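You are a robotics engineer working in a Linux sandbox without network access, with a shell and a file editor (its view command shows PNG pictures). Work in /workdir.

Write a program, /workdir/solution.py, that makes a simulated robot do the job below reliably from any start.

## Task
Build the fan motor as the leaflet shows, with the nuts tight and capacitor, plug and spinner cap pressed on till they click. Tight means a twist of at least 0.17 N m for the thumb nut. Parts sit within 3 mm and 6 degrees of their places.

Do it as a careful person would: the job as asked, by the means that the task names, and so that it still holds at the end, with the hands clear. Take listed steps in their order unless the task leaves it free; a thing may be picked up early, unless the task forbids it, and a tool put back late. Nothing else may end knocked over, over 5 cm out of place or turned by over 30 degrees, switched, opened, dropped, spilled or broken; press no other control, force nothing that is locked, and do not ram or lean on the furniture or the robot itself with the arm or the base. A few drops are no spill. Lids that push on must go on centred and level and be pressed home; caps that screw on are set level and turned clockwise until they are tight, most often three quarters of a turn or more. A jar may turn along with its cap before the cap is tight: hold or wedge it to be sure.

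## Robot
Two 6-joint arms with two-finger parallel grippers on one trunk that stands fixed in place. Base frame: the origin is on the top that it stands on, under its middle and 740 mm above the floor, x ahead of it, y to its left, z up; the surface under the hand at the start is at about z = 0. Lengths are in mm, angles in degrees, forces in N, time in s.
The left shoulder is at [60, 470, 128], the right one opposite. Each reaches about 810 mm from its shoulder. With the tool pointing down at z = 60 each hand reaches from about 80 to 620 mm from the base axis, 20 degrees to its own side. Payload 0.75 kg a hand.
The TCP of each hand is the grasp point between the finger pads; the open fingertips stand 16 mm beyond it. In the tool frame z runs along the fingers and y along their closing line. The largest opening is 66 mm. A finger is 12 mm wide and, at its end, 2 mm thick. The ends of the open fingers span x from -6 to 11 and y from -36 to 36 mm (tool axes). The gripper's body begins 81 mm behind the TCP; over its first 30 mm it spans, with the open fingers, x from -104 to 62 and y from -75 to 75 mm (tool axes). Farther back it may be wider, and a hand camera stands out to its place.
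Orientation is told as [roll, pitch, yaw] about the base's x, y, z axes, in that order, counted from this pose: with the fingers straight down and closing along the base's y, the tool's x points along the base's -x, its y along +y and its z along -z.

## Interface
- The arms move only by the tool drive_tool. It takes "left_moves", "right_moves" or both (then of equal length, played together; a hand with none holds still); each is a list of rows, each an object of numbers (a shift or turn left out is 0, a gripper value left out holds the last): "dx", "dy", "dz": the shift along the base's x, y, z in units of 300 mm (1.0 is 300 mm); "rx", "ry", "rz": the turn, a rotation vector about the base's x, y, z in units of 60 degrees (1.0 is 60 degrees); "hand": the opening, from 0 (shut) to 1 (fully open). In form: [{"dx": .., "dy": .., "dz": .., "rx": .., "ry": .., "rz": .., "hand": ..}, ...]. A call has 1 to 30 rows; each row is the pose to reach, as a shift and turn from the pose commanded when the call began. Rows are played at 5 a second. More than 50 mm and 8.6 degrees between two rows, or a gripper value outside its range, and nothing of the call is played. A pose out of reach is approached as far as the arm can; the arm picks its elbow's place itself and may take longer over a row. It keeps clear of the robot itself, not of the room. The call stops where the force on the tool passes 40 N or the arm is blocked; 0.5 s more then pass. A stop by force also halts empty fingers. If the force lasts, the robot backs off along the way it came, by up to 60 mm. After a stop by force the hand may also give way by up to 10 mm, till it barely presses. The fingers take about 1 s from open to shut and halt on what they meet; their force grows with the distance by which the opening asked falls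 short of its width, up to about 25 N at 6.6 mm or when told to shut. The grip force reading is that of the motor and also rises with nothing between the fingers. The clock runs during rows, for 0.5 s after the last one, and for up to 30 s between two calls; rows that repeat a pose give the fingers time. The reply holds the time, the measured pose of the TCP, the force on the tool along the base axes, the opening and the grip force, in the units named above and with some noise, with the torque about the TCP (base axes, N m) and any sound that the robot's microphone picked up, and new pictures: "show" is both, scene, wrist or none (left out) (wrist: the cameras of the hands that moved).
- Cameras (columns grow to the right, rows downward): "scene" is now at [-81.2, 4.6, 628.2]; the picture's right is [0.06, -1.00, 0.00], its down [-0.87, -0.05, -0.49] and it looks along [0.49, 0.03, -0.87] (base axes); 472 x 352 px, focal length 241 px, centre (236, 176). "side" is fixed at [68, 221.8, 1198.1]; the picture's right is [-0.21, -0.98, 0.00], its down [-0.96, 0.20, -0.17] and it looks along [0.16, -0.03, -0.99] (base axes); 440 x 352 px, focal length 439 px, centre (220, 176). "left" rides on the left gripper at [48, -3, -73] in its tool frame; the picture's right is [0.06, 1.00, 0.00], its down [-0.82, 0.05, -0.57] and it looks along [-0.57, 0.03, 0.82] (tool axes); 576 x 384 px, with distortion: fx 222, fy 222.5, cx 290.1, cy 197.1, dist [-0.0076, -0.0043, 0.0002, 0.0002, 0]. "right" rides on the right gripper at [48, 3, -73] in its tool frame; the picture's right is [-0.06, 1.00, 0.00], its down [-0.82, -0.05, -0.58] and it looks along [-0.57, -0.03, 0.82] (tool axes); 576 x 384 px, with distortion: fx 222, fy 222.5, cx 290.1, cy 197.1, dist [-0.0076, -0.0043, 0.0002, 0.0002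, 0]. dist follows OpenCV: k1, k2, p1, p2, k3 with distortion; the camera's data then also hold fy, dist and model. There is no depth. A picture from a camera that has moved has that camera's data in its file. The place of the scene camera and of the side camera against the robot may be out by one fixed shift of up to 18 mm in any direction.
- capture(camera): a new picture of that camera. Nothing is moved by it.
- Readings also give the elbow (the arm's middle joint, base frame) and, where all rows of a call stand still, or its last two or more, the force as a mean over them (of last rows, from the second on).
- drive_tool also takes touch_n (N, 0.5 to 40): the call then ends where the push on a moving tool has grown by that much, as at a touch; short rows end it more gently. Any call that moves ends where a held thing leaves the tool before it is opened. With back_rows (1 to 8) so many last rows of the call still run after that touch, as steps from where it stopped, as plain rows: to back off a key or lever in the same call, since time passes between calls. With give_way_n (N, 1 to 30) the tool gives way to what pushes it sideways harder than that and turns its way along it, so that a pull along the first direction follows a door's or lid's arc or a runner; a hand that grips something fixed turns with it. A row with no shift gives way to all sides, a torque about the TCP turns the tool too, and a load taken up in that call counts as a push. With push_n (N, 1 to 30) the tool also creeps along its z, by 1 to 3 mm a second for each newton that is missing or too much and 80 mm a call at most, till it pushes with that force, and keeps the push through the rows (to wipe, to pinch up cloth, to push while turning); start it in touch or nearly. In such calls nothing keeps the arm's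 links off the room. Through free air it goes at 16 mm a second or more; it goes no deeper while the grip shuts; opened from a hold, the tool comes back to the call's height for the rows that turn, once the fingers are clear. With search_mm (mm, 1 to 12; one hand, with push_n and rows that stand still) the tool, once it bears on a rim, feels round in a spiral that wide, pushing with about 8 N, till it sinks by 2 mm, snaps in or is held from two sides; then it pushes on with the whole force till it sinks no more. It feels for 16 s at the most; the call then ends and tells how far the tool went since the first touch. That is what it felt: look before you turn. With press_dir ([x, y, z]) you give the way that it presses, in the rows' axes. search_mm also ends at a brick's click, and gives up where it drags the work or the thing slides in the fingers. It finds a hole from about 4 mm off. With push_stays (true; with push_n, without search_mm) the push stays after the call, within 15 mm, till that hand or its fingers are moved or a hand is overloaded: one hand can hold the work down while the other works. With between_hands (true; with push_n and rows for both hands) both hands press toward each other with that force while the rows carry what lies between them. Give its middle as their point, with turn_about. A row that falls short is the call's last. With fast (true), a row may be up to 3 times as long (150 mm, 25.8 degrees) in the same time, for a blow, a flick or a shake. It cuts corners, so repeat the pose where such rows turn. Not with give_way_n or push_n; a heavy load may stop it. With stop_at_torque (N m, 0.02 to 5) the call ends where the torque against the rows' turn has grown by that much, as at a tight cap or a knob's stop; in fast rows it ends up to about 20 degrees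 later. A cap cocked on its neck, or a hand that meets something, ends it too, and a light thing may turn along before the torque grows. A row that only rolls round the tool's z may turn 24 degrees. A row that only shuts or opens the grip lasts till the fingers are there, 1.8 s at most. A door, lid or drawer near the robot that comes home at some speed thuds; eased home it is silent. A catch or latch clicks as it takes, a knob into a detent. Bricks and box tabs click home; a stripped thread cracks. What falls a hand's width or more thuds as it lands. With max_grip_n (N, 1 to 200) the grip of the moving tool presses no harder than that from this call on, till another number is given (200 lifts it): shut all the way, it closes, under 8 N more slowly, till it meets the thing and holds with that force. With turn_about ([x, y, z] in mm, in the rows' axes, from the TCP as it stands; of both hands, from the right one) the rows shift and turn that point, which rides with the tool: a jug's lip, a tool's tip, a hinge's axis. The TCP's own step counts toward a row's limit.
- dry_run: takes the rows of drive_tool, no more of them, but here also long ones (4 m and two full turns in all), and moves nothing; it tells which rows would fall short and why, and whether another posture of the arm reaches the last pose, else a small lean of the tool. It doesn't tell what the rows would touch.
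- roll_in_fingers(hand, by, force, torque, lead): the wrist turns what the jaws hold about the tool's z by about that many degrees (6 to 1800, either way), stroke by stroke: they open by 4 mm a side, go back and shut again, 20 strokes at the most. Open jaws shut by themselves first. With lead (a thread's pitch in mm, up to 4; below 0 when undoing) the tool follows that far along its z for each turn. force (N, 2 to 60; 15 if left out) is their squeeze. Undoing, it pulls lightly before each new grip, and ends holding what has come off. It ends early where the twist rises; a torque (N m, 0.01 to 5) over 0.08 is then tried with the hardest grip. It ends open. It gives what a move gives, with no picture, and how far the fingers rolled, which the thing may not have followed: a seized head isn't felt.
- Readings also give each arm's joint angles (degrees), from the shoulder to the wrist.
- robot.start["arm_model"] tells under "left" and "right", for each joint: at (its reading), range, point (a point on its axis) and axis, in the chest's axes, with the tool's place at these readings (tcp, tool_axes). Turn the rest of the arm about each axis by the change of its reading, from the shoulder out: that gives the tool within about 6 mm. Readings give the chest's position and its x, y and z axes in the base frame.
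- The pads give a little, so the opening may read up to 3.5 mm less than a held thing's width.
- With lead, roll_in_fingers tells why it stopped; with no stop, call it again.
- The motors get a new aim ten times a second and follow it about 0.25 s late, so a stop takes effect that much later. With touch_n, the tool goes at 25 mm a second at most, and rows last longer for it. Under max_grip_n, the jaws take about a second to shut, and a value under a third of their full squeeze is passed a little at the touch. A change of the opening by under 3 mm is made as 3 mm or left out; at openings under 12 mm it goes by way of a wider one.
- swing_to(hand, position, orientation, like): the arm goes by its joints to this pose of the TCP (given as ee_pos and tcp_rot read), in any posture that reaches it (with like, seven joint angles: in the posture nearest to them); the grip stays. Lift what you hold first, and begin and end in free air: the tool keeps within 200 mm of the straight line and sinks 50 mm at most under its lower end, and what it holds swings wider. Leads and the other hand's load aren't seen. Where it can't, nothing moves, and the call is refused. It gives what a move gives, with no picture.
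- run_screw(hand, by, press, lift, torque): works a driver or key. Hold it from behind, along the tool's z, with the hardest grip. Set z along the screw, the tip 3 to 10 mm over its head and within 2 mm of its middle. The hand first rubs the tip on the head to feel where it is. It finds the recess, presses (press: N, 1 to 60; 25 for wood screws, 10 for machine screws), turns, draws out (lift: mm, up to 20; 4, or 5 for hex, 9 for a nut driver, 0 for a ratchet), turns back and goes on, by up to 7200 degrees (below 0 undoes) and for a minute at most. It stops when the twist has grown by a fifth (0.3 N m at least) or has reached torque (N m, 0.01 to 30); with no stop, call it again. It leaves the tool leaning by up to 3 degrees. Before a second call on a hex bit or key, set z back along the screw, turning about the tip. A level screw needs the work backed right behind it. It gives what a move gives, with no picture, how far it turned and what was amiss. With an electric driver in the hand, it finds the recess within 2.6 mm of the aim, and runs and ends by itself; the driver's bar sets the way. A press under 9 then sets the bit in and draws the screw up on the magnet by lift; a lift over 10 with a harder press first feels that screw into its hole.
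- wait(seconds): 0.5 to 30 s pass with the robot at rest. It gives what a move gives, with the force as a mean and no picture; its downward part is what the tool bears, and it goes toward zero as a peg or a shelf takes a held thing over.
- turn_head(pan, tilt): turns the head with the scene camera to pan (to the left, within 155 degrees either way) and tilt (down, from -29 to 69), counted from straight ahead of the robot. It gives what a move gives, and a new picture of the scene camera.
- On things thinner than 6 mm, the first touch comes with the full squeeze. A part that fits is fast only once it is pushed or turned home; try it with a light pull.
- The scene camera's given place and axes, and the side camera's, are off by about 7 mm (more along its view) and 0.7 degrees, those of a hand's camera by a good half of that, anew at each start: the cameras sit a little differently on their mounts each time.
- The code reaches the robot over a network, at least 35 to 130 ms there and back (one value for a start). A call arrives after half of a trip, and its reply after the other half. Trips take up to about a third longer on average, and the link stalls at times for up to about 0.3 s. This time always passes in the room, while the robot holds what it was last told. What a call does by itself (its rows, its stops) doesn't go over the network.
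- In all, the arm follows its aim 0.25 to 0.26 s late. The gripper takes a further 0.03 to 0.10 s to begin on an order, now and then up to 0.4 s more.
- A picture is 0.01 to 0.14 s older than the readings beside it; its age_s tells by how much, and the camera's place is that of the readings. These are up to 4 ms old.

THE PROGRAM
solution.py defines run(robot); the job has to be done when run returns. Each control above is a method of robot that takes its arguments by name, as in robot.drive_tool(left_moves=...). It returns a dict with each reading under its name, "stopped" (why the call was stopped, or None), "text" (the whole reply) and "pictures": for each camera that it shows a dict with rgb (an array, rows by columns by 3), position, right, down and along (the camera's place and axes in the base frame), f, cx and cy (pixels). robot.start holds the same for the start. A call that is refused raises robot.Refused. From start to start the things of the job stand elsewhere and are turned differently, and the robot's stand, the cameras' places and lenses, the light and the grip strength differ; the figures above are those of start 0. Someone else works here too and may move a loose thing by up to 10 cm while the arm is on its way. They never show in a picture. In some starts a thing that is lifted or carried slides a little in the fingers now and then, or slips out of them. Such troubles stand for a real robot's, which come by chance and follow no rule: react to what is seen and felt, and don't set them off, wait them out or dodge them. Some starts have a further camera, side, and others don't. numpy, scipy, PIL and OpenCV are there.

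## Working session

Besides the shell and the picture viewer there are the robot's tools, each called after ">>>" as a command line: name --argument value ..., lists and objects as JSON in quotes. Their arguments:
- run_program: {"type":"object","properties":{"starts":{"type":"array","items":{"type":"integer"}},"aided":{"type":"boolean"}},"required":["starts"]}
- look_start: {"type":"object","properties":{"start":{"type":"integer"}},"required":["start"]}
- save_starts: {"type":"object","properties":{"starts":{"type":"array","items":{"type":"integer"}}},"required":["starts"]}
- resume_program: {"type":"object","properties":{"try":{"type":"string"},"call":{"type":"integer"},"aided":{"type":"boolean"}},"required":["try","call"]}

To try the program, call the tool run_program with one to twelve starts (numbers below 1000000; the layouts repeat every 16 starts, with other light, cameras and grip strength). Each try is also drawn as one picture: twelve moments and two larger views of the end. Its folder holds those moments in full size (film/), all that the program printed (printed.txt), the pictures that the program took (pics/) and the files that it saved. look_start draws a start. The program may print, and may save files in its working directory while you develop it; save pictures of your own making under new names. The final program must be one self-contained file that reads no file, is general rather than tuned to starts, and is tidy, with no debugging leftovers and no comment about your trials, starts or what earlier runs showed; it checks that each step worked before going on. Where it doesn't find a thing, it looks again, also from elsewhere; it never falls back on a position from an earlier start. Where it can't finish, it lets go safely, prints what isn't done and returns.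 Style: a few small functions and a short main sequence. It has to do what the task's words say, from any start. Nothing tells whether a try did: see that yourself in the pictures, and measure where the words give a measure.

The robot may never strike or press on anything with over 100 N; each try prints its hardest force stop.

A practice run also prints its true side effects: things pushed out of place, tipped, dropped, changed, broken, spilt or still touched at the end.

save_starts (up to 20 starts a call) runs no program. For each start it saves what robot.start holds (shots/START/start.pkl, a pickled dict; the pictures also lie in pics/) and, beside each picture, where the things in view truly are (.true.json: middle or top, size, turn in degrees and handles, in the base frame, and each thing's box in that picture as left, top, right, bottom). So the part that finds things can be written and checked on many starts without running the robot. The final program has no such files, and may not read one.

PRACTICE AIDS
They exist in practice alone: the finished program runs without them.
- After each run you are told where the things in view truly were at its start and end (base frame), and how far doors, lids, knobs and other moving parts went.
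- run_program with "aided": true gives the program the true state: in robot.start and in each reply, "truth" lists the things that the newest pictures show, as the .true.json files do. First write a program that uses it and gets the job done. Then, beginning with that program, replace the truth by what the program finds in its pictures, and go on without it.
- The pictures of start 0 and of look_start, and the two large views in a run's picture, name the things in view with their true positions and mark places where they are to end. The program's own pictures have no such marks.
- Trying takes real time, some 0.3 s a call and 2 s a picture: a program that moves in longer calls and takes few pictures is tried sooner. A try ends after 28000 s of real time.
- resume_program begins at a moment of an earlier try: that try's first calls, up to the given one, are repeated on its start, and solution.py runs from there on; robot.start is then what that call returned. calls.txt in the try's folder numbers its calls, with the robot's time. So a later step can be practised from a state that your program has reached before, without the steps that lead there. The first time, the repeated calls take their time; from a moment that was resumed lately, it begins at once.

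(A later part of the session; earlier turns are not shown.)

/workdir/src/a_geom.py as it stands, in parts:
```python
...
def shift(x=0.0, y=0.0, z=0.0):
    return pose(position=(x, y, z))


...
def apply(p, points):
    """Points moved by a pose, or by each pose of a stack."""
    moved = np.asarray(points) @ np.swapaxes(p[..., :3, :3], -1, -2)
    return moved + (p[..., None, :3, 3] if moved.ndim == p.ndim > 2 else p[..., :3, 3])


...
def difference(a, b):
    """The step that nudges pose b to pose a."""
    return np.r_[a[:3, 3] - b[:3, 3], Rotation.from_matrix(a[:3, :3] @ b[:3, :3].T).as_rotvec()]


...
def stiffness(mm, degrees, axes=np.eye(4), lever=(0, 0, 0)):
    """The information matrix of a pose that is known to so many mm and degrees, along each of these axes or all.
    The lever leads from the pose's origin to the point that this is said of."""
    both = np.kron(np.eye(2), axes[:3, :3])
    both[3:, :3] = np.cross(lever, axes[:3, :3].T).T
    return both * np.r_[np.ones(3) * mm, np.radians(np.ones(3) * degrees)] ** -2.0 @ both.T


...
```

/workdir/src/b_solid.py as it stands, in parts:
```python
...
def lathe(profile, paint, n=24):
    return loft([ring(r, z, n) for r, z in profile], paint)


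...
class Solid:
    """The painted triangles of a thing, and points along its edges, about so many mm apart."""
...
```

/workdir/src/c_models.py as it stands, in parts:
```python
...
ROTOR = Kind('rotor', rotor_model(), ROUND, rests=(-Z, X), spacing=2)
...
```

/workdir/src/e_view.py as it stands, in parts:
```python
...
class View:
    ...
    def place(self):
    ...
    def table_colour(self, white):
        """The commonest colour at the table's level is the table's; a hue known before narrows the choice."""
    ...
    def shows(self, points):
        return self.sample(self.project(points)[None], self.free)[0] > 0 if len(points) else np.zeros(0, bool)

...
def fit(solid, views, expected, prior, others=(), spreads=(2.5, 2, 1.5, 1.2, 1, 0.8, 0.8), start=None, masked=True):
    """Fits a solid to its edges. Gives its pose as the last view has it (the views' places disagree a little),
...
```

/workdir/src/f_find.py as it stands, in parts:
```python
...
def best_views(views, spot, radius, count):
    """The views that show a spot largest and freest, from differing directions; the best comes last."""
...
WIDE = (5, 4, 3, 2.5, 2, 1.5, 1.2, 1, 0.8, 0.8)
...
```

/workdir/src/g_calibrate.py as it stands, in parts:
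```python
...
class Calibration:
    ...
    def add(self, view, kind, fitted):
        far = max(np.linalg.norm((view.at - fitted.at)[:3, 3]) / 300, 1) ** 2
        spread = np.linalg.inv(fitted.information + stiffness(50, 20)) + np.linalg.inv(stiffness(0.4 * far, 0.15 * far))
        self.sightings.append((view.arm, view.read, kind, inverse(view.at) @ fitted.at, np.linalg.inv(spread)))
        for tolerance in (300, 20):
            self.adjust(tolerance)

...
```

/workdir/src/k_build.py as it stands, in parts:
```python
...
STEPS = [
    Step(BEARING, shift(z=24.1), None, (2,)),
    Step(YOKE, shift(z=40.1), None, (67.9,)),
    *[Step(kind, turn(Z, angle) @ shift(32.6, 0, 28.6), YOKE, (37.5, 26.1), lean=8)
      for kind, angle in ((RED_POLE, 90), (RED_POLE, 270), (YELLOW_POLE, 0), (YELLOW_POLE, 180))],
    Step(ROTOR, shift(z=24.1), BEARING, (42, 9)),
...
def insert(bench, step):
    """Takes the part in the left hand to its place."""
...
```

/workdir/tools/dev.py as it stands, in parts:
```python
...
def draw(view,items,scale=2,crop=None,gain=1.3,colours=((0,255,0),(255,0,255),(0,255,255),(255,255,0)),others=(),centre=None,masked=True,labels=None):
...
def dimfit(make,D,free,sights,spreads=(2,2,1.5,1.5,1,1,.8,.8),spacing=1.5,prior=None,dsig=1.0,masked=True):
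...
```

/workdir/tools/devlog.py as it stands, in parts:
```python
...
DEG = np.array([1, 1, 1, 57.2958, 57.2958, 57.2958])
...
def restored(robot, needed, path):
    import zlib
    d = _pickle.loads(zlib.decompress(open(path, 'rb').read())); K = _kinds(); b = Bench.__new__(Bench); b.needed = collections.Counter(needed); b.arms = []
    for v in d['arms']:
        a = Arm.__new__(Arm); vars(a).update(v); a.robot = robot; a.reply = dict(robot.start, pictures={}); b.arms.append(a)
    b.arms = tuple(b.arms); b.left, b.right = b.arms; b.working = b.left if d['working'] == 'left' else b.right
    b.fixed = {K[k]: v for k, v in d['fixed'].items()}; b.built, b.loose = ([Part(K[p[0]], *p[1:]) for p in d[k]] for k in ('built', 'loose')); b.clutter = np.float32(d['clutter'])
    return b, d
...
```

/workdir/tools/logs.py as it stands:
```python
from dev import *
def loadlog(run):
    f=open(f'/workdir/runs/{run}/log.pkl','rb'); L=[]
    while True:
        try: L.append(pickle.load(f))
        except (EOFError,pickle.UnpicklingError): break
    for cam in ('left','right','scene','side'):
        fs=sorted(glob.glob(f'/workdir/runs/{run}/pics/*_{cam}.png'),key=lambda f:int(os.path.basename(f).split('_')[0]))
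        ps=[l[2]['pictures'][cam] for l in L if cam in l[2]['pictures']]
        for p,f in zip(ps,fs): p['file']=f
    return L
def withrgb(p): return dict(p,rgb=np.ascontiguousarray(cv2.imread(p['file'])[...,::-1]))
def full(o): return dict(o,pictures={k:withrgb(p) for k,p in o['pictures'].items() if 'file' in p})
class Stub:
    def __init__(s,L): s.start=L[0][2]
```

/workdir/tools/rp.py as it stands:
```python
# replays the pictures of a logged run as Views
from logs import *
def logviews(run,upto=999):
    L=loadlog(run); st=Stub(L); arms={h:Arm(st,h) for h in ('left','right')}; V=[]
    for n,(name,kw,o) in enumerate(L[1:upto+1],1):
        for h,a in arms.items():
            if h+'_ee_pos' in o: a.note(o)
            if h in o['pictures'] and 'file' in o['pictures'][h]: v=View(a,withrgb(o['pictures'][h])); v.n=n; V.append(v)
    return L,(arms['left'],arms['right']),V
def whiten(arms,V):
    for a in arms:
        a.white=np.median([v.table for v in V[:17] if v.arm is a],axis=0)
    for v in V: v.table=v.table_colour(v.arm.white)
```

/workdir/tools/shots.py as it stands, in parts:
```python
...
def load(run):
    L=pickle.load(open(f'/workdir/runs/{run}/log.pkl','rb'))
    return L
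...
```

```bash
cd /workdir; cat > tools/q3.py <<'EOF'
from rp import *
import zlib
def cp(run,tag='survey'):
    f=glob.glob(f'/workdir/runs/{run}/cp_*_{tag}.z')[0]; return f,int(os.path.basename(f).split('_')[1])
def truth(st):
    T={}
    for f in glob.glob(f'/workdir/shots/{st%16}/pics/*.true.json'):
        j=json.load(open(f)); 
        for t in (j if isinstance(j,list) else j.get('things',j.get('truth'))): T[(t['name'],tuple(np.round(t.get('centre',t.get('middle',t.get('top'))))))]=t
    return list(T.values())
def calviews(run,upto=None):
    f,n=cp(run); L,arms,V=logviews(run,upto or n); b,d=restored(Stub(L),[s.kind for s in STEPS],f)
    for a,c in zip(arms,b.arms): a.offsets,a.mount,a.white=c.offsets,c.mount,c.white
    for v in V: v.place(); v.table=v.table_colour(v.arm.white)
    return L,b,V
if __name__=='__main__':
    ims=[]
    for st in (0,1,4,13):
        L,b,V=calviews(f'008_start{st}'); t=[t for t in truth(st) if t['name']=='rotor'][0]; print(t)
        c=np.array(t.get('centre',t.get('middle'))); at=shift(*c-[0,0,71])
        for v in best_views(V,c,60,3): ims.append(draw(v,[(ROTOR,at)],2.6,150,masked=False))
    cv2.imwrite('/workdir/view/a.png',np.vstack([np.hstack(ims[i:i+4]) for i in (0,4,8)]))
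EOF
python3 tools/q3.py
```

```text
{'name': 'rotor', 'centre': [487.0, -215.0, 71.0], 'size': [42.0, 42.0, 142.0], 'yaw': 118.0, 'tilt': 0, 'foot_top_z': [0.0, 142.0], 'box': [67, 165, 108, 186]}
{'name': 'rotor', 'centre': [280.0, -322.0, 71.0], 'size': [42.0, 42.0, 142.0], 'yaw': 124.0, 'tilt': 0, 'foot_top_z': [0.0, 142.0]}
{'name': 'rotor', 'centre': [328.0, -276.0, 71.0], 'size': [42.0, 42.0, 142.0], 'yaw': 48.0, 'tilt': 0, 'foot_top_z': [0.0, 142.0]}
{'name': 'rotor', 'centre': [493.0, -267.0, 71.0], 'size': [42.0, 42.0, 142.0], 'yaw': 34.0, 'tilt': 0, 'foot_top_z': [0.0, 142.0], 'box': [-6, 149, 67, 190]}
```

View /workdir/view/a.png

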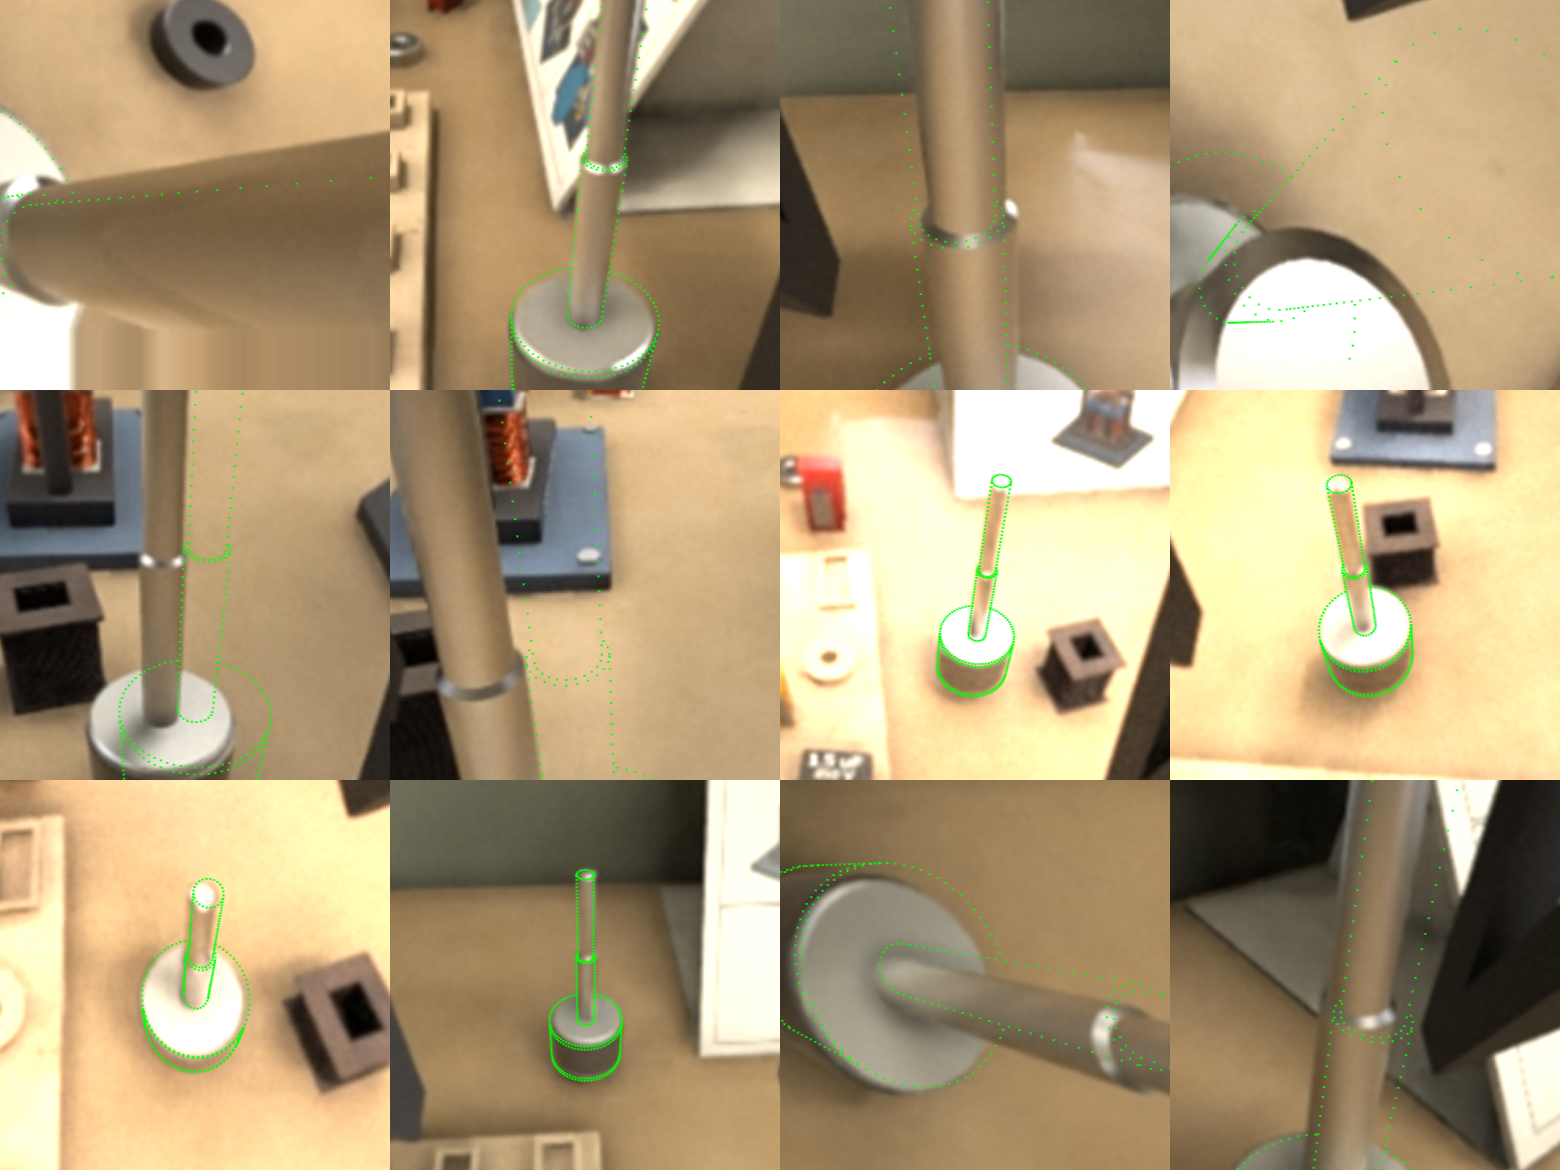

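```bash
cd /workdir; cat > tools/q4.py <<'EOF'
from q3 import *
def make(D):
    g=D.get
    p=[(0,0),(4.2,0),(g('r1'),0.8),(g('r1'),g('z0')),(g('R')-g('c'),g('z0')),(g('R'),g('z0')+g('c')),(g('R'),g('z1')-g('c')),(g('R')-g('c'),g('z1')),(g('r1'),g('z1')),(g('r1'),g('z2')-1),(g('r2'),g('z2')),(g('r2'),142-g('t')),(g('r2')-g('t'),142),(0,142)]
    return lathe(p,['steel']*5+['iron']+['steel']*7)
D=dict(r1=4.9,z0=14,R=21,c=1.5,z1=44.5,z2=92.8,r2=4,t=1)
sights=[]; ims=[]
for st in (0,4,13,6):
    L,b,V=calviews(f'008_start{st}'); t=[t for t in truth(st) if t['name']=='rotor'][0]
    c=np.array(t['centre']); at=shift(*c-[0,0,71])
    vs=[v for v in V if v.shows(c+np.array([[0,0,70],[0,0,-70],[20,0,-40],[-20,0,-40],[0,20,-40],[0,-20,-40]])).all() and np.linalg.norm(v.at[:3,3]-c)<330]
    vs=sorted(vs,key=lambda v:np.linalg.norm(v.at[:3,3]-c))[:4]; print(st,[int(np.linalg.norm(v.at[:3,3]-c)) for v in vs])
    for v in vs:
        f=fit(Solid(make(D),1.5),[v],at,stiffness((3,3,.7),.3),spreads=WIDE); sights.append([[v],f.at,()]); print('  ',difference(f.at,at)*DEG,'%.2f'%f.share)
D=dimfit(make,D,list(D),sights,prior=stiffness((3,3,.5),.3))
S=Solid(make(D),2)
for vs,at,_ in sights[:8]: ims.append(draw(vs[0],[(S,at)],3,130,masked=False,gain=1.1))
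cv2.imwrite('/workdir/view/a.png',np.vstack([np.hstack(ims[i:i+4]) for i in (0,4)]))
EOF
python3 tools/q4.py
```

```text
0 [297, 310]
   [ 1.75 -0.75 -0.27  0.41  0.27 -0.  ] 0.56
   [ 1.26 -1.95 -0.27 -0.05 -0.06  0.  ] 0.49
4 [228, 246, 311, 320]
   [-0.34  1.55 -0.56 -0.02 -0.09 -0.  ] 0.48
   [ 0.25 -1.57 -0.38 -0.16  0.28  0.  ] 0.47
   [ 2.07 -2.53 -0.41 -0.02  0.09  0.  ] 0.51
   [ 1.87  0.12 -0.02 -0.18 -0.02 -0.  ] 0.52
13 [89, 318]
   [ 2.24 -0.08  0.36  0.22  0.52 -0.01] 0.31
   [ 2.91 -1.27 -0.33 -0.09 -0.11  0.  ] 0.43
6 [278]
   [ 0.9  -0.6  -0.36 -0.17  0.05 -0.  ] 0.51
r1=4.90, z0=13.50(?0.4), R=20.32, c=0.69, z1=44.66(?0.3), z2=92.97(?0.3), r2=3.99, t=1.49 | w,rms [0.51 0.48]
```

View /workdir/view/a.png

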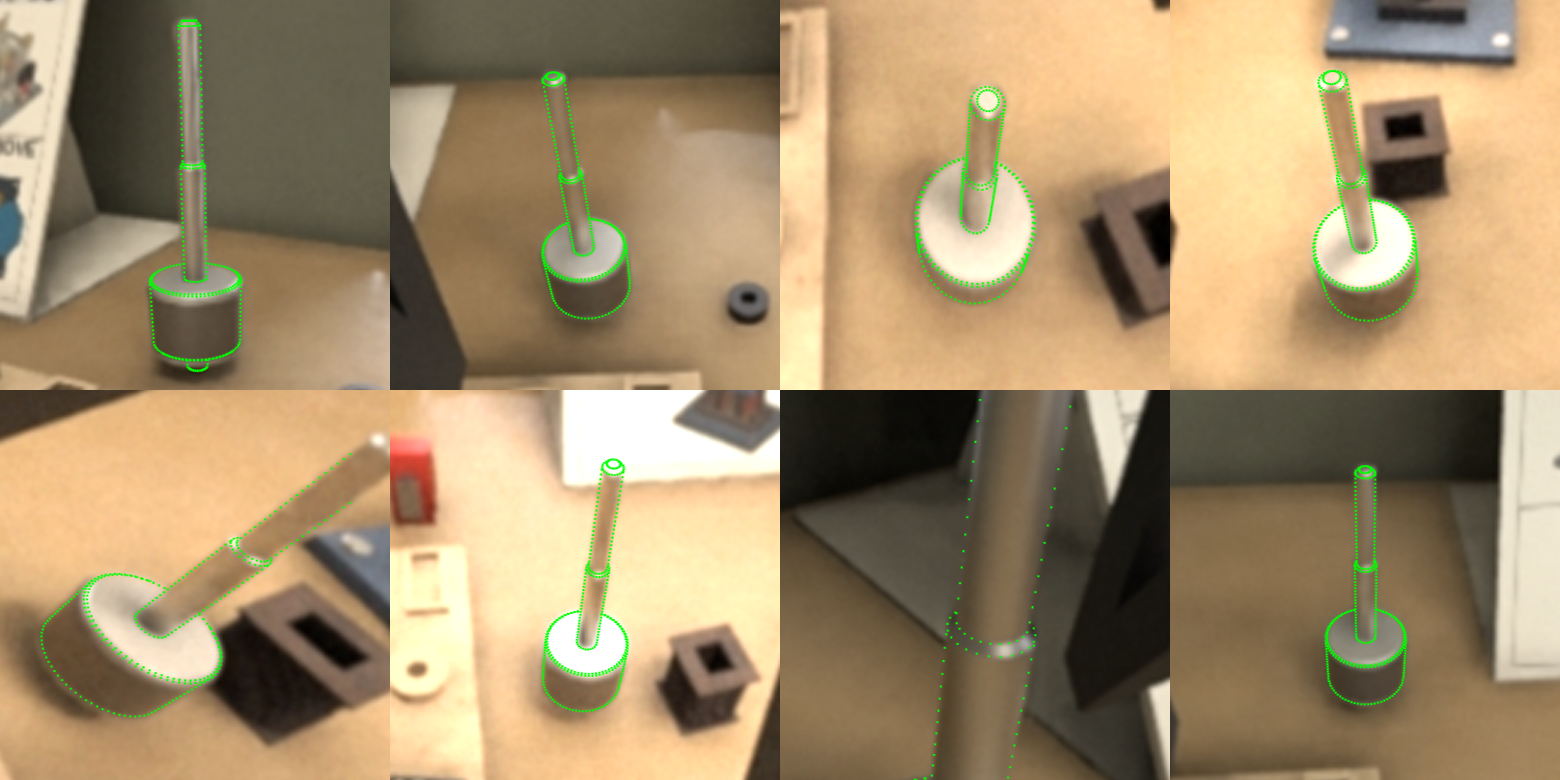

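```bash
cd /workdir; python3 - <<'EOF'
import re
s=open('tools/q4.py').read()
a=s.index("    p=[(0,0)"); b=s.index("sights=[]")
s=s[:a]+"""    p=[(0,0),(g('r1'),0),(g('r1'),g('z0')),(g('R2'),g('z0')),(g('R2'),g('za')),(g('R'),g('za')),(g('R'),g('zb')),(g('R2'),g('zb')),(g('R2'),g('z1')),(g('r1'),g('z1')),(g('r1'),g('z2')),(g('r2'),g('z2')),(g('r2'),142-g('t')),(g('r2')-g('t'),142),(0,142)]
    p=p[:7]+[(g('R2'),g('z1'))]+p[9:]
    return lathe(p,['steel','steel','grey','grey','iron','iron','grey','grey','steel','steel','steel','steel','steel'])
D=dict(r1=4.9,z0=12,za=15,zb=42,R=20.7,R2=19.6,z1=45,z2=92.8,r2=4,t=.8)
"""+s[b:]
s=s.replace("for vs,at,_ in sights[:8]: ims.append(draw(vs[0],[(S,at)],3,130,masked=False,gain=1.1))","for vs,at,_ in sights[:8]: ims.append(draw(vs[0],[(S,at)],6.5,60,masked=False,gain=1.0,centre=apply(at,28*Z)))")
open('tools/q4.py','w').write(s)
EOF
python3 tools/q4.py | tail -1
```

```text
r1=4.89, z0=11.80(?0.5), za=14.37(?0.4), zb=42.91(?0.3), R=20.07, R2=19.48, z1=45.59(?0.3), z2=93.19(?0.3), r2=3.54, t=1.19 | w,rms [0.47 0.51]
```

View /workdir/view/a.png

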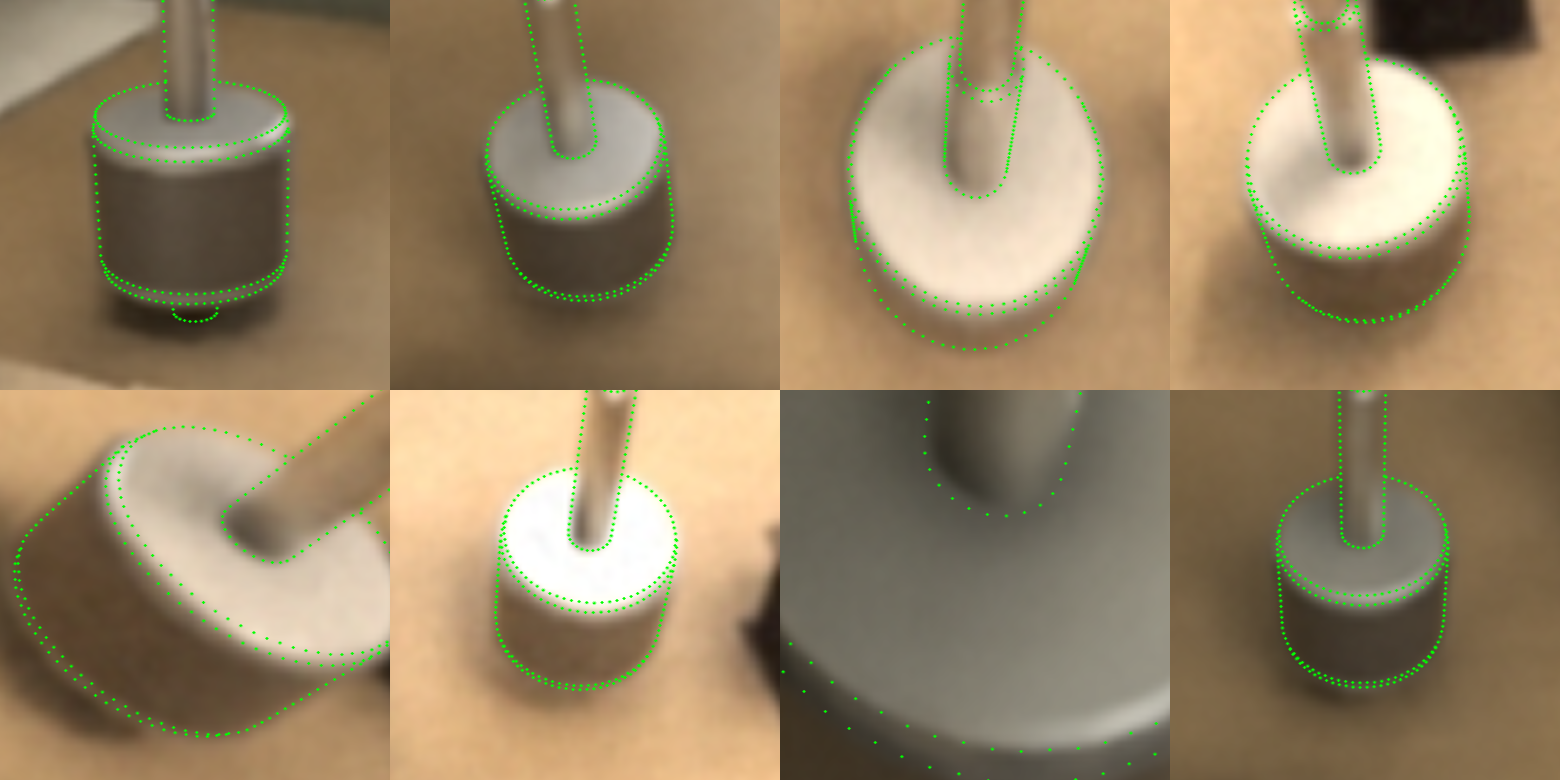

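```bash
cd /workdir; cat runs/00[5-8]_start*/dev.txt | grep -o "stopped in row.*" | sed 's/[0-9]\+/N/g' | sort | uniq -c | sort -rn | cut -c1-330 | head; python3 - <<'EOF'
import sys; sys.path.insert(0,'tools')
from q3 import *
S=set()
for run in glob.glob('runs/008_start*'):
    for name,kw,o in loadlog(os.path.basename(run)):
        if o.get('stopped'): S.add(''.join('N' if c.isdigit() else c for c in o['stopped']).replace('NN','N'))
        S.add(str([k for k in o if not k.startswith(('left_','right_','chest','head','arm_'))]))
        for k in o:
            if 'sound' in k or 'heard' in k: S.add(k+': '+str(o[k]))
for s in S: print(s[:400])
print(set(t['name'] for st in (0,1,2,4,5,6,7,8) for t in truth(st)))
EOF
```

```text
     28 stopped in row N (left hand): the force 
     10 stopped in row N (right hand): the arm was blocked (hand on the other arm); the commanded pose is now the measured one
      8 stopped in row N (left hand): the force on the tool passed its limit at N N (the readings are from after the stop); the commanded pose is now the measured one
      4 stopped in row N (left hand): the force on the tool changed by as much as was asked; the commanded pose now lies on the row's line, as far along as the tool got
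      4 stopped in row N (left hand): it sank and bears again, or is held from two sides; the commanded pose is now the measured one
      2 stopped in row N (left hand): the force
      2 stopped in row N (left hand): it sank and bears again, or is held from two sides; the commanded pose is now the measured one [N.N, N.N, -N.N] None
      1 stopped in row N (left hand): it sank and bears again, or is held from two sides; the commanded pose is now the measured one [-N.N, N.N, -N.N] None
      1 stopped in row N (left hand): it sank and bears again, or is held from two sides; the commanded pose is now the measured one [-N.N, -N.N, -N.N] None
['stopped', 'text', 'time_s', "left joints allow a turn about the tool's z of", 'stopped in row 4 (left hand)', 'pictures']
['stopped', 'text', 'time_s', 'fingers rolled', 'strokes', 'pictures']
['stopped', 'text', 'time_s', "right joints allow a turn about the tool's z of", 'stopped in row 6 (right hand)', 'pictures']
['stopped', 'text', 'time_s', 'pictures']
the grip shut on nothing
['stopped', 'text', 'time_s', "left joints allow a turn about the tool's z of", 'stopped in row 6 (left hand)', 'pictures']
['stopped', 'text', 'time_s', "left joints allow a turn about the tool's z of", 'the left tool went since the first touch', 'stopped in row 2 (left hand)', 'pictures']
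['stopped', 'text', 'time_s', "left joints allow a turn about the tool's z of", 'stopped in row 10 (left hand)', 'pictures']
['stopped', 'text', 'time_s', "left joints allow a turn about the tool's z of", 'stopped in row 5 (left hand)', 'pictures']
['stopped', 'text', 'time_s', "left joints allow a turn about the tool's z of", 'stops so far', 'stopped in row 4 (left hand)', 'pictures']
['stopped', 'text', 'time_s', "right joints allow a turn about the tool's z of", 'stops so far', 'stopped in row 7 (right hand)', 'pictures']
['stopped', 'text', 'time_s', "left joints allow a turn about the tool's z of", 'pictures']
['stopped', 'text', 'time_s', "left joints allow a turn about the tool's z of", 'stopped in row 8 (left hand)', 'pictures']
stopped in row N (right hand): the force on the tool changed by as much as was asked; the commanded pose now lies on the row's line, as far along as the tool got
['stopped', 'text', 'time_s', "right joints allow a turn about the tool's z of", 'stopped in row 7 (right hand)', 'pictures']
stopped in row N (left hand): it sank and bears again, or is held from two sides; the commanded pose is now the measured one
['stopped', 'text', 'time_s', 'left hand out of reach, approached as far as the arm can', "left joints allow a turn about the tool's z of", 'pictures']
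['stopped', 'text', 'time_s', "left joints allow a turn about the tool's z of", 'stopped in row 11 (left hand)', 'pictures']
['stopped', 'text', 'time_s', "left joints allow a turn about the tool's z of", 'stopped in row 13 (left hand)', 'pictures']
['stopped', 'text', 'time_s', "left joints allow a turn about the tool's z of", 'stopped in row 2 (left hand)', 'pictures']
['stopped', 'text', 'time_s', "left joints allow a turn about the tool's z of", 'the left tool went since the first touch', 'pictures']
['stopped', 'text', 'time_s', "right joints allow a turn about the tool's z of", 'stops so far', 'pictures']
['stopped', 'text', 'time_s', "right joints allow a turn about the tool's z of", 'pictures']
['stopped', 'text', 'taken', 'pictures']
['stopped', 'text', 'time_s', "left joints allow a turn about the tool's z of", 'stops so far', 'pictures']
stopped in row N (left hand): the force on the tool passed its limit at N N (the readings are from after the stop); the commanded pose is now the measured one
stopped in row N (left hand): the force on the tool changed by as much as was asked; the commanded pose now lies on the row's line, as far along as the tool got
['stopped', 'text', 'time_s', "left joints allow a turn about the tool's z of", 'stopped in row 3 (left hand)', 'pictures']
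['stopped', 'text', 'time_s', "left joints allow a turn about the tool's z of", 'stopped in row 7 (left hand)', 'pictures']
['stopped', 'text', 'time_s', "right joints allow a turn about the tool's z of", 'stopped in row 9 (right hand)', 'pictures']
the twist at the wrist rose to the torque asked for
['stopped', 'text', 'time_s', "right joints allow a turn about the tool's z of", 'stopped in row 4 (right hand)', 'pictures']
{'fan capacitor', 'stator yoke', 'thumb nut', 'drive collar', 'fan impeller', 'yellow wound pole', 'motor bearing', 'red wound pole', 'rotor', 'front end shield', 'brass spacer'}
```

```bash
cd /workdir; grep -n "rolled" runs/008_start*/dev.txt | cut -c1-140,600-1100 | head -8; cat tools/dry.py tools/fake.py | head -120
```

```text
runs/008_start13/dev.txt:116:[120 515s]   rolled [  2.71  -2.99   3.85   2.88  -5.31 -42.74] time_s: 514.7 | left_ee_pos: [360.6, 172.8, 116t_wrist_torque: [0.0, 0.0, 0.01] | right_finger_gap: 66.0 | right_finger_force: 0.0 | right_joint angles: [19.9, -29.4, 0.0, 112.8, 2.2, 98.0, -1.8] | right_elbow: [-30.1, -502.0, 419.0] | chest position: [0.1, -0.2, 127.8] | chest axes: [[1.0, 0.0, 0.0], [0.0, 1.0, 0.0], [0.0, 0.0, 1.0]] | head pan, tilt: [13.5, 64.5] | fingers rolled: 403.0 | strokes: 7
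runs/008_start13/dev.txt:117:[122 576s]   rolled [   0.35   -2.45  -11.86    5.05  -12.4  -159.47] time_s: 576.0 | left_ee_pos: [361.7, 172.ight_wrist_torque: [0.02, 0.0, 0.01] | right_finger_gap: 66.0 | right_finger_force: 0.0 | right_joint angles: [19.9, -29.4, 0.0, 112.8, 2.2, 98.0, -1.8] | right_elbow: [-30.1, -502.0, 419.0] | chest position: [0.1, -0.2, 127.8] | chest axes: [[1.0, 0.0, 0.0], [0.0, 1.0, 0.0], [0.0, 0.0, 1.0]] | head pan, tilt: [13.5, 64.5] | fingers rolled: 1020.0 | strokes: 7
runs/008_start13/dev.txt:119:[124 641s]   rolled [  0.63  -4.91 -24.52   3.03  -8.76 -98.32]  [360.7, 171.4, 87.8] | left_tcp_rot: [4.4, -2.-0.01] | right_finger_gap: 66.0 | right_finger_force: 0.1 | right_joint angles: [19.9, -29.4, 0.0, 112.8, 2.2, 98.0, -1.8] | right_elbow: [-30.1, -502.0, 419.0] | chest position: [0.1, -0.2, 127.8] | chest axes: [[1.0, 0.0, 0.0], [0.0, 1.0, 0.0], [0.0, 0.0, 1.0]] | head pan, tilt: [13.5, 64.5] | fingers rolled: 668.0 | strokes: 7 | stopped: the twist at the wrist rose to the torque asked for
runs/008_start6/dev.txt:133:[128 526s]   rolled [  1.83   3.51  15.87   0.92   6.63 123.3 ] time_s: 526.4 | left_ee_pos: [363.7, 176.2, 134._torque: [-0.02, 0.0, 0.0] | right_finger_gap: 66.1 | right_finger_force: 0.0 | right_joint angles: [21.2, -29.2, 0.0, 110.6, -2.0, 99.1, 1.7] | right_elbow: [-27.9, -503.9, 419.1] | chest position: [0.0, 0.1, 128.0] | chest axes: [[1.0, 0.0, 0.0], [0.0, 1.0, 0.0], [0.0, 0.0, 1.0]] | head pan, tilt: [13.2, 61.5] | fingers rolled: 60.0 | strokes: 1 | stopped: the grip shut on nothing
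runs/008_start6/dev.txt:184:[178 752s]   rolled [   1.96    2.11    1.93   -4.81  -12.58 -155.75] time_s: 752.0 | left_ee_pos: [274.0, 173.7ight_wrist_torque: [0.01, 0.02, -0.03] | right_finger_gap: 32.3 | right_finger_force: 0.0 | right_joint angles: [23.8, -28.6, 0.0, 107.6, -4.1, 100.9, 4.1] | right_elbow: [-24.0, -507.1, 420.0] | chest position: [0.0, 0.1, 128.0] | chest axes: [[1.0, 0.0, 0.0], [0.0, 1.0, 0.0], [0.0, 0.0, 1.0]] | head pan, tilt: [13.2, 61.5] | fingers rolled: 700.0 | strokes: 5
runs/008_start6/dev.txt:185:[180 814s]   rolled [  -1.04   -0.62   -9.01   -4.73  -13.48 -154.42] time_s: 813.8 | left_ee_pos: [276.5, 170.5| right_wrist_torque: [0.02, 0.02, 0.02] | right_finger_gap: 32.3 | right_finger_force: 0.1 | right_joint angles: [23.8, -28.6, 0.0, 107.6, -4.1, 100.9, 4.2] | right_elbow: [-24.0, -507.1, 420.0] | chest position: [0.0, 0.1, 128.0] | chest axes: [[1.0, 0.0, 0.0], [0.0, 1.0, 0.0], [0.0, 0.0, 1.0]] | head pan, tilt: [13.2, 61.5] | fingers rolled: 720.0 | strokes: 5
runs/008_start6/dev.txt:186:[182 875s]   rolled [  -0.92   -1.71  -11.     -5.29  -13.69 -160.38] time_s: 875.1 | left_ee_pos: [277.6, 170.7right_wrist_torque: [0.02, -0.01, 0.01] | right_finger_gap: 32.3 | right_finger_force: 0.1 | right_joint angles: [23.8, -28.6, 0.0, 107.6, -4.1, 100.9, 4.2] | right_elbow: [-24.0, -507.1, 420.0] | chest position: [0.0, 0.1, 128.0] | chest axes: [[1.0, 0.0, 0.0], [0.0, 1.0, 0.0], [0.0, 0.0, 1.0]] | head pan, tilt: [13.2, 61.5] | fingers rolled: 910.0 | strokes: 6
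from fake import *
import dev
st=int(sys.argv[2]) if len(sys.argv)>2 else 0
K=dev._kinds(); B,P=pickle.load(open('/workdir/view/cal1.pkl','rb'))[st][1]
things=[(BASE,B),(BOARD,P)]+[(K[n],at) for n,at,q,ok in pickle.load(open(f'/workdir/view/gt{st}.pkl','rb'))]
things.append((Solid(box(0,4,-210,210,0,300,'white'),50),B@shift(175)@turn(Y,15)))
os.makedirs(f'/tmp/dry{st}',exist_ok=True); src=open(sys.argv[1]).read(); os.chdir(f'/tmp/dry{st}'); dev._LOG=open('dev.txt','w'); exec(compile(src,sys.argv[1],'exec'),vars(dev)); r=Fake(st,things)
if os.environ.get('PROF'):
    import cProfile,pstats; pr=cProfile.Profile(); pr.runcall(dev.run,r); pstats.Stats(pr).sort_stats('cumtime').print_stats(40)
else: dev.run(r)
print('calls',r.n,'pics',r.pics,'t',r.t)
# kinematic stand-in with a crude renderer, for catching programming errors
from dev import *
class Refused(Exception): pass
TO_RGB=np.linalg.inv(TO_COLOUR); WOOD=np.log(np.array([140,112,80.])+10)@TO_COLOUR
def render(cam,things,tool,gap):
    K=lens(444,580.7,394.7); im=np.zeros((768,1152,3),np.uint8); im[:]=[140,112,80]
    yy,xx=np.mgrid[0:768,0:1152].astype(np.float32); zb=np.zeros((768,1152),np.float32)
    fingers=[(Solid(loft(c.reshape(-1,4,3)[::s],'black'),100),tool) for c in finger_corners(gap) for s in (1,-1)]
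    for s,at in things+fingers:
        f=s.front(at,cam[:3,3]); T=apply(inverse(cam)@at,s.triangles[f]); n=unit(s.areas[f]@at[:3,:3].T)
        col=(np.exp((WOOD+PAINT_MEANS[s.paints[f]]+np.outer(n@[-.25,.15,.45]-.3,[1,0,0]))@TO_RGB)-10).clip(0,255)
        for t,c in zip(T,col):
            if t[:,2].min()<3: continue
            p=t@K.T; p=p[:,:2]/p[:,2:]; x0,y0=np.floor(p.min(0)).clip(0,2000).astype(int); x1,y1=np.ceil(p.max(0)).clip(0,2000).astype(int)+1
            if x0>=1152 or y0>=768: continue
            try: W=np.linalg.inv(np.c_[p,np.ones(3)].T).astype(np.float32)
            except np.linalg.LinAlgError: continue
            X_,Y_=xx[y0:y1,x0:x1],yy[y0:y1,x0:x1]; w=[a*X_+b*Y_+c_ for a,b,c_ in W]; d=sum(wi/z for wi,z in zip(w,t[:,2])); m=(w[0]>=0)&(w[1]>=0)&(w[2]>=0)&(d>zb[y0:y1,x0:x1])
            zb[y0:y1,x0:x1][m]=d[m]; im[y0:y1,x0:x1][m]=c
    return cv2.resize(im,(576,384),interpolation=cv2.INTER_AREA)
class Fake:
    Refused=Refused
    def __init__(s,start=0,things=(),G=None):
        s.start=pickle.load(open(f'/workdir/shots/{start}/start.pkl','rb')); s.o=dict(s.start); s.t=0; s.n=0; s.pics=0; s.things=[list(t) for t in things]; s.held={}
        s.c={h:read_pose(s.start,h) for h in ('left','right')}; s.arms={h:Arm(s,h) for h in s.c}
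    def picture(s,h):
        cam=s.c[h]@s.arms[h].mount; s.pics+=1
        return {h:dict(rgb=render(cam,[tuple(t) for t in s.things],s.c[h],s.o[h+'_finger_gap']),position=cam[:3,3],right=cam[:3,0],down=cam[:3,1],along=cam[:3,2],f=222,cx=290.1,cy=197.1)}
    def out(s,show=None):
        s.n+=1
        for h,c in s.c.items():
            s.o[h+'_ee_pos']=c[:3,3].tolist(); s.o[h+'_tcp_rot']=Rotation.from_matrix((c@FINGERS_DOWN)[:3,:3]).as_euler('xyz',degrees=True).tolist()
        s.o['time_s']=s.t; s.o['stopped']=None; s.o['pictures']=s.picture(show) if show else {}; return dict(s.o)
    def grip(s,h,gap):
        if gap<1 and h not in s.held:
            tip=apply(s.c[h],[3,0,13]); t=min(s.things[2:],key=lambda t:np.linalg.norm(apply(t[1],t[0].points)-tip,axis=1).min())
            q=apply(inverse(s.c[h])@t[1],t[0].points); q=q[(abs(q[:,0]-3)<15)&(abs(q[:,2]-8)<14)&(abs(q[:,1])<25)]
            if len(q): s.held[h]=(t,inverse(s.c[h])@t[1],np.ptp(q[:,1]))
        elif gap>=1: s.held.pop(h,None)
        s.o[h+'_finger_gap']=s.held[h][2]-1 if h in s.held else gap
    def drive_tool(s,show=None,**kw):
        for h in s.c:
            rows=kw.get(h+'_moves')
            if rows is None: continue
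            assert 1<=len(rows)<=30; last=c0=s.c[h]; moved=h
            for r in rows:
                p=nudged(c0,np.array([r.get(k,0) for k in ('dx','dy','dz','rx','ry','rz')])*np.repeat([300,np.pi/3],3)); d=difference(p,last); last=s.c[h]=p
                assert np.linalg.norm(d[:3])<=50 and np.degrees(np.linalg.norm(d[3:]))<=8.6,d
                q,ok=s.arms[h].solve(p)
                if ok<-3: print('call',s.n,h,'out of reach',p[:3,3],q)
                if h in s.held: s.held[h][0][1]=p@s.held[h][1]
                if 'hand' in r: s.grip(h,66*r['hand'])
            s.t+=len(rows)*.2+.5
        return s.out(moved if show=='wrist' else None)
    def capture(s,camera): return dict(pictures=s.picture(camera))
    def __getattr__(s,name): return lambda **k:s.out()
```

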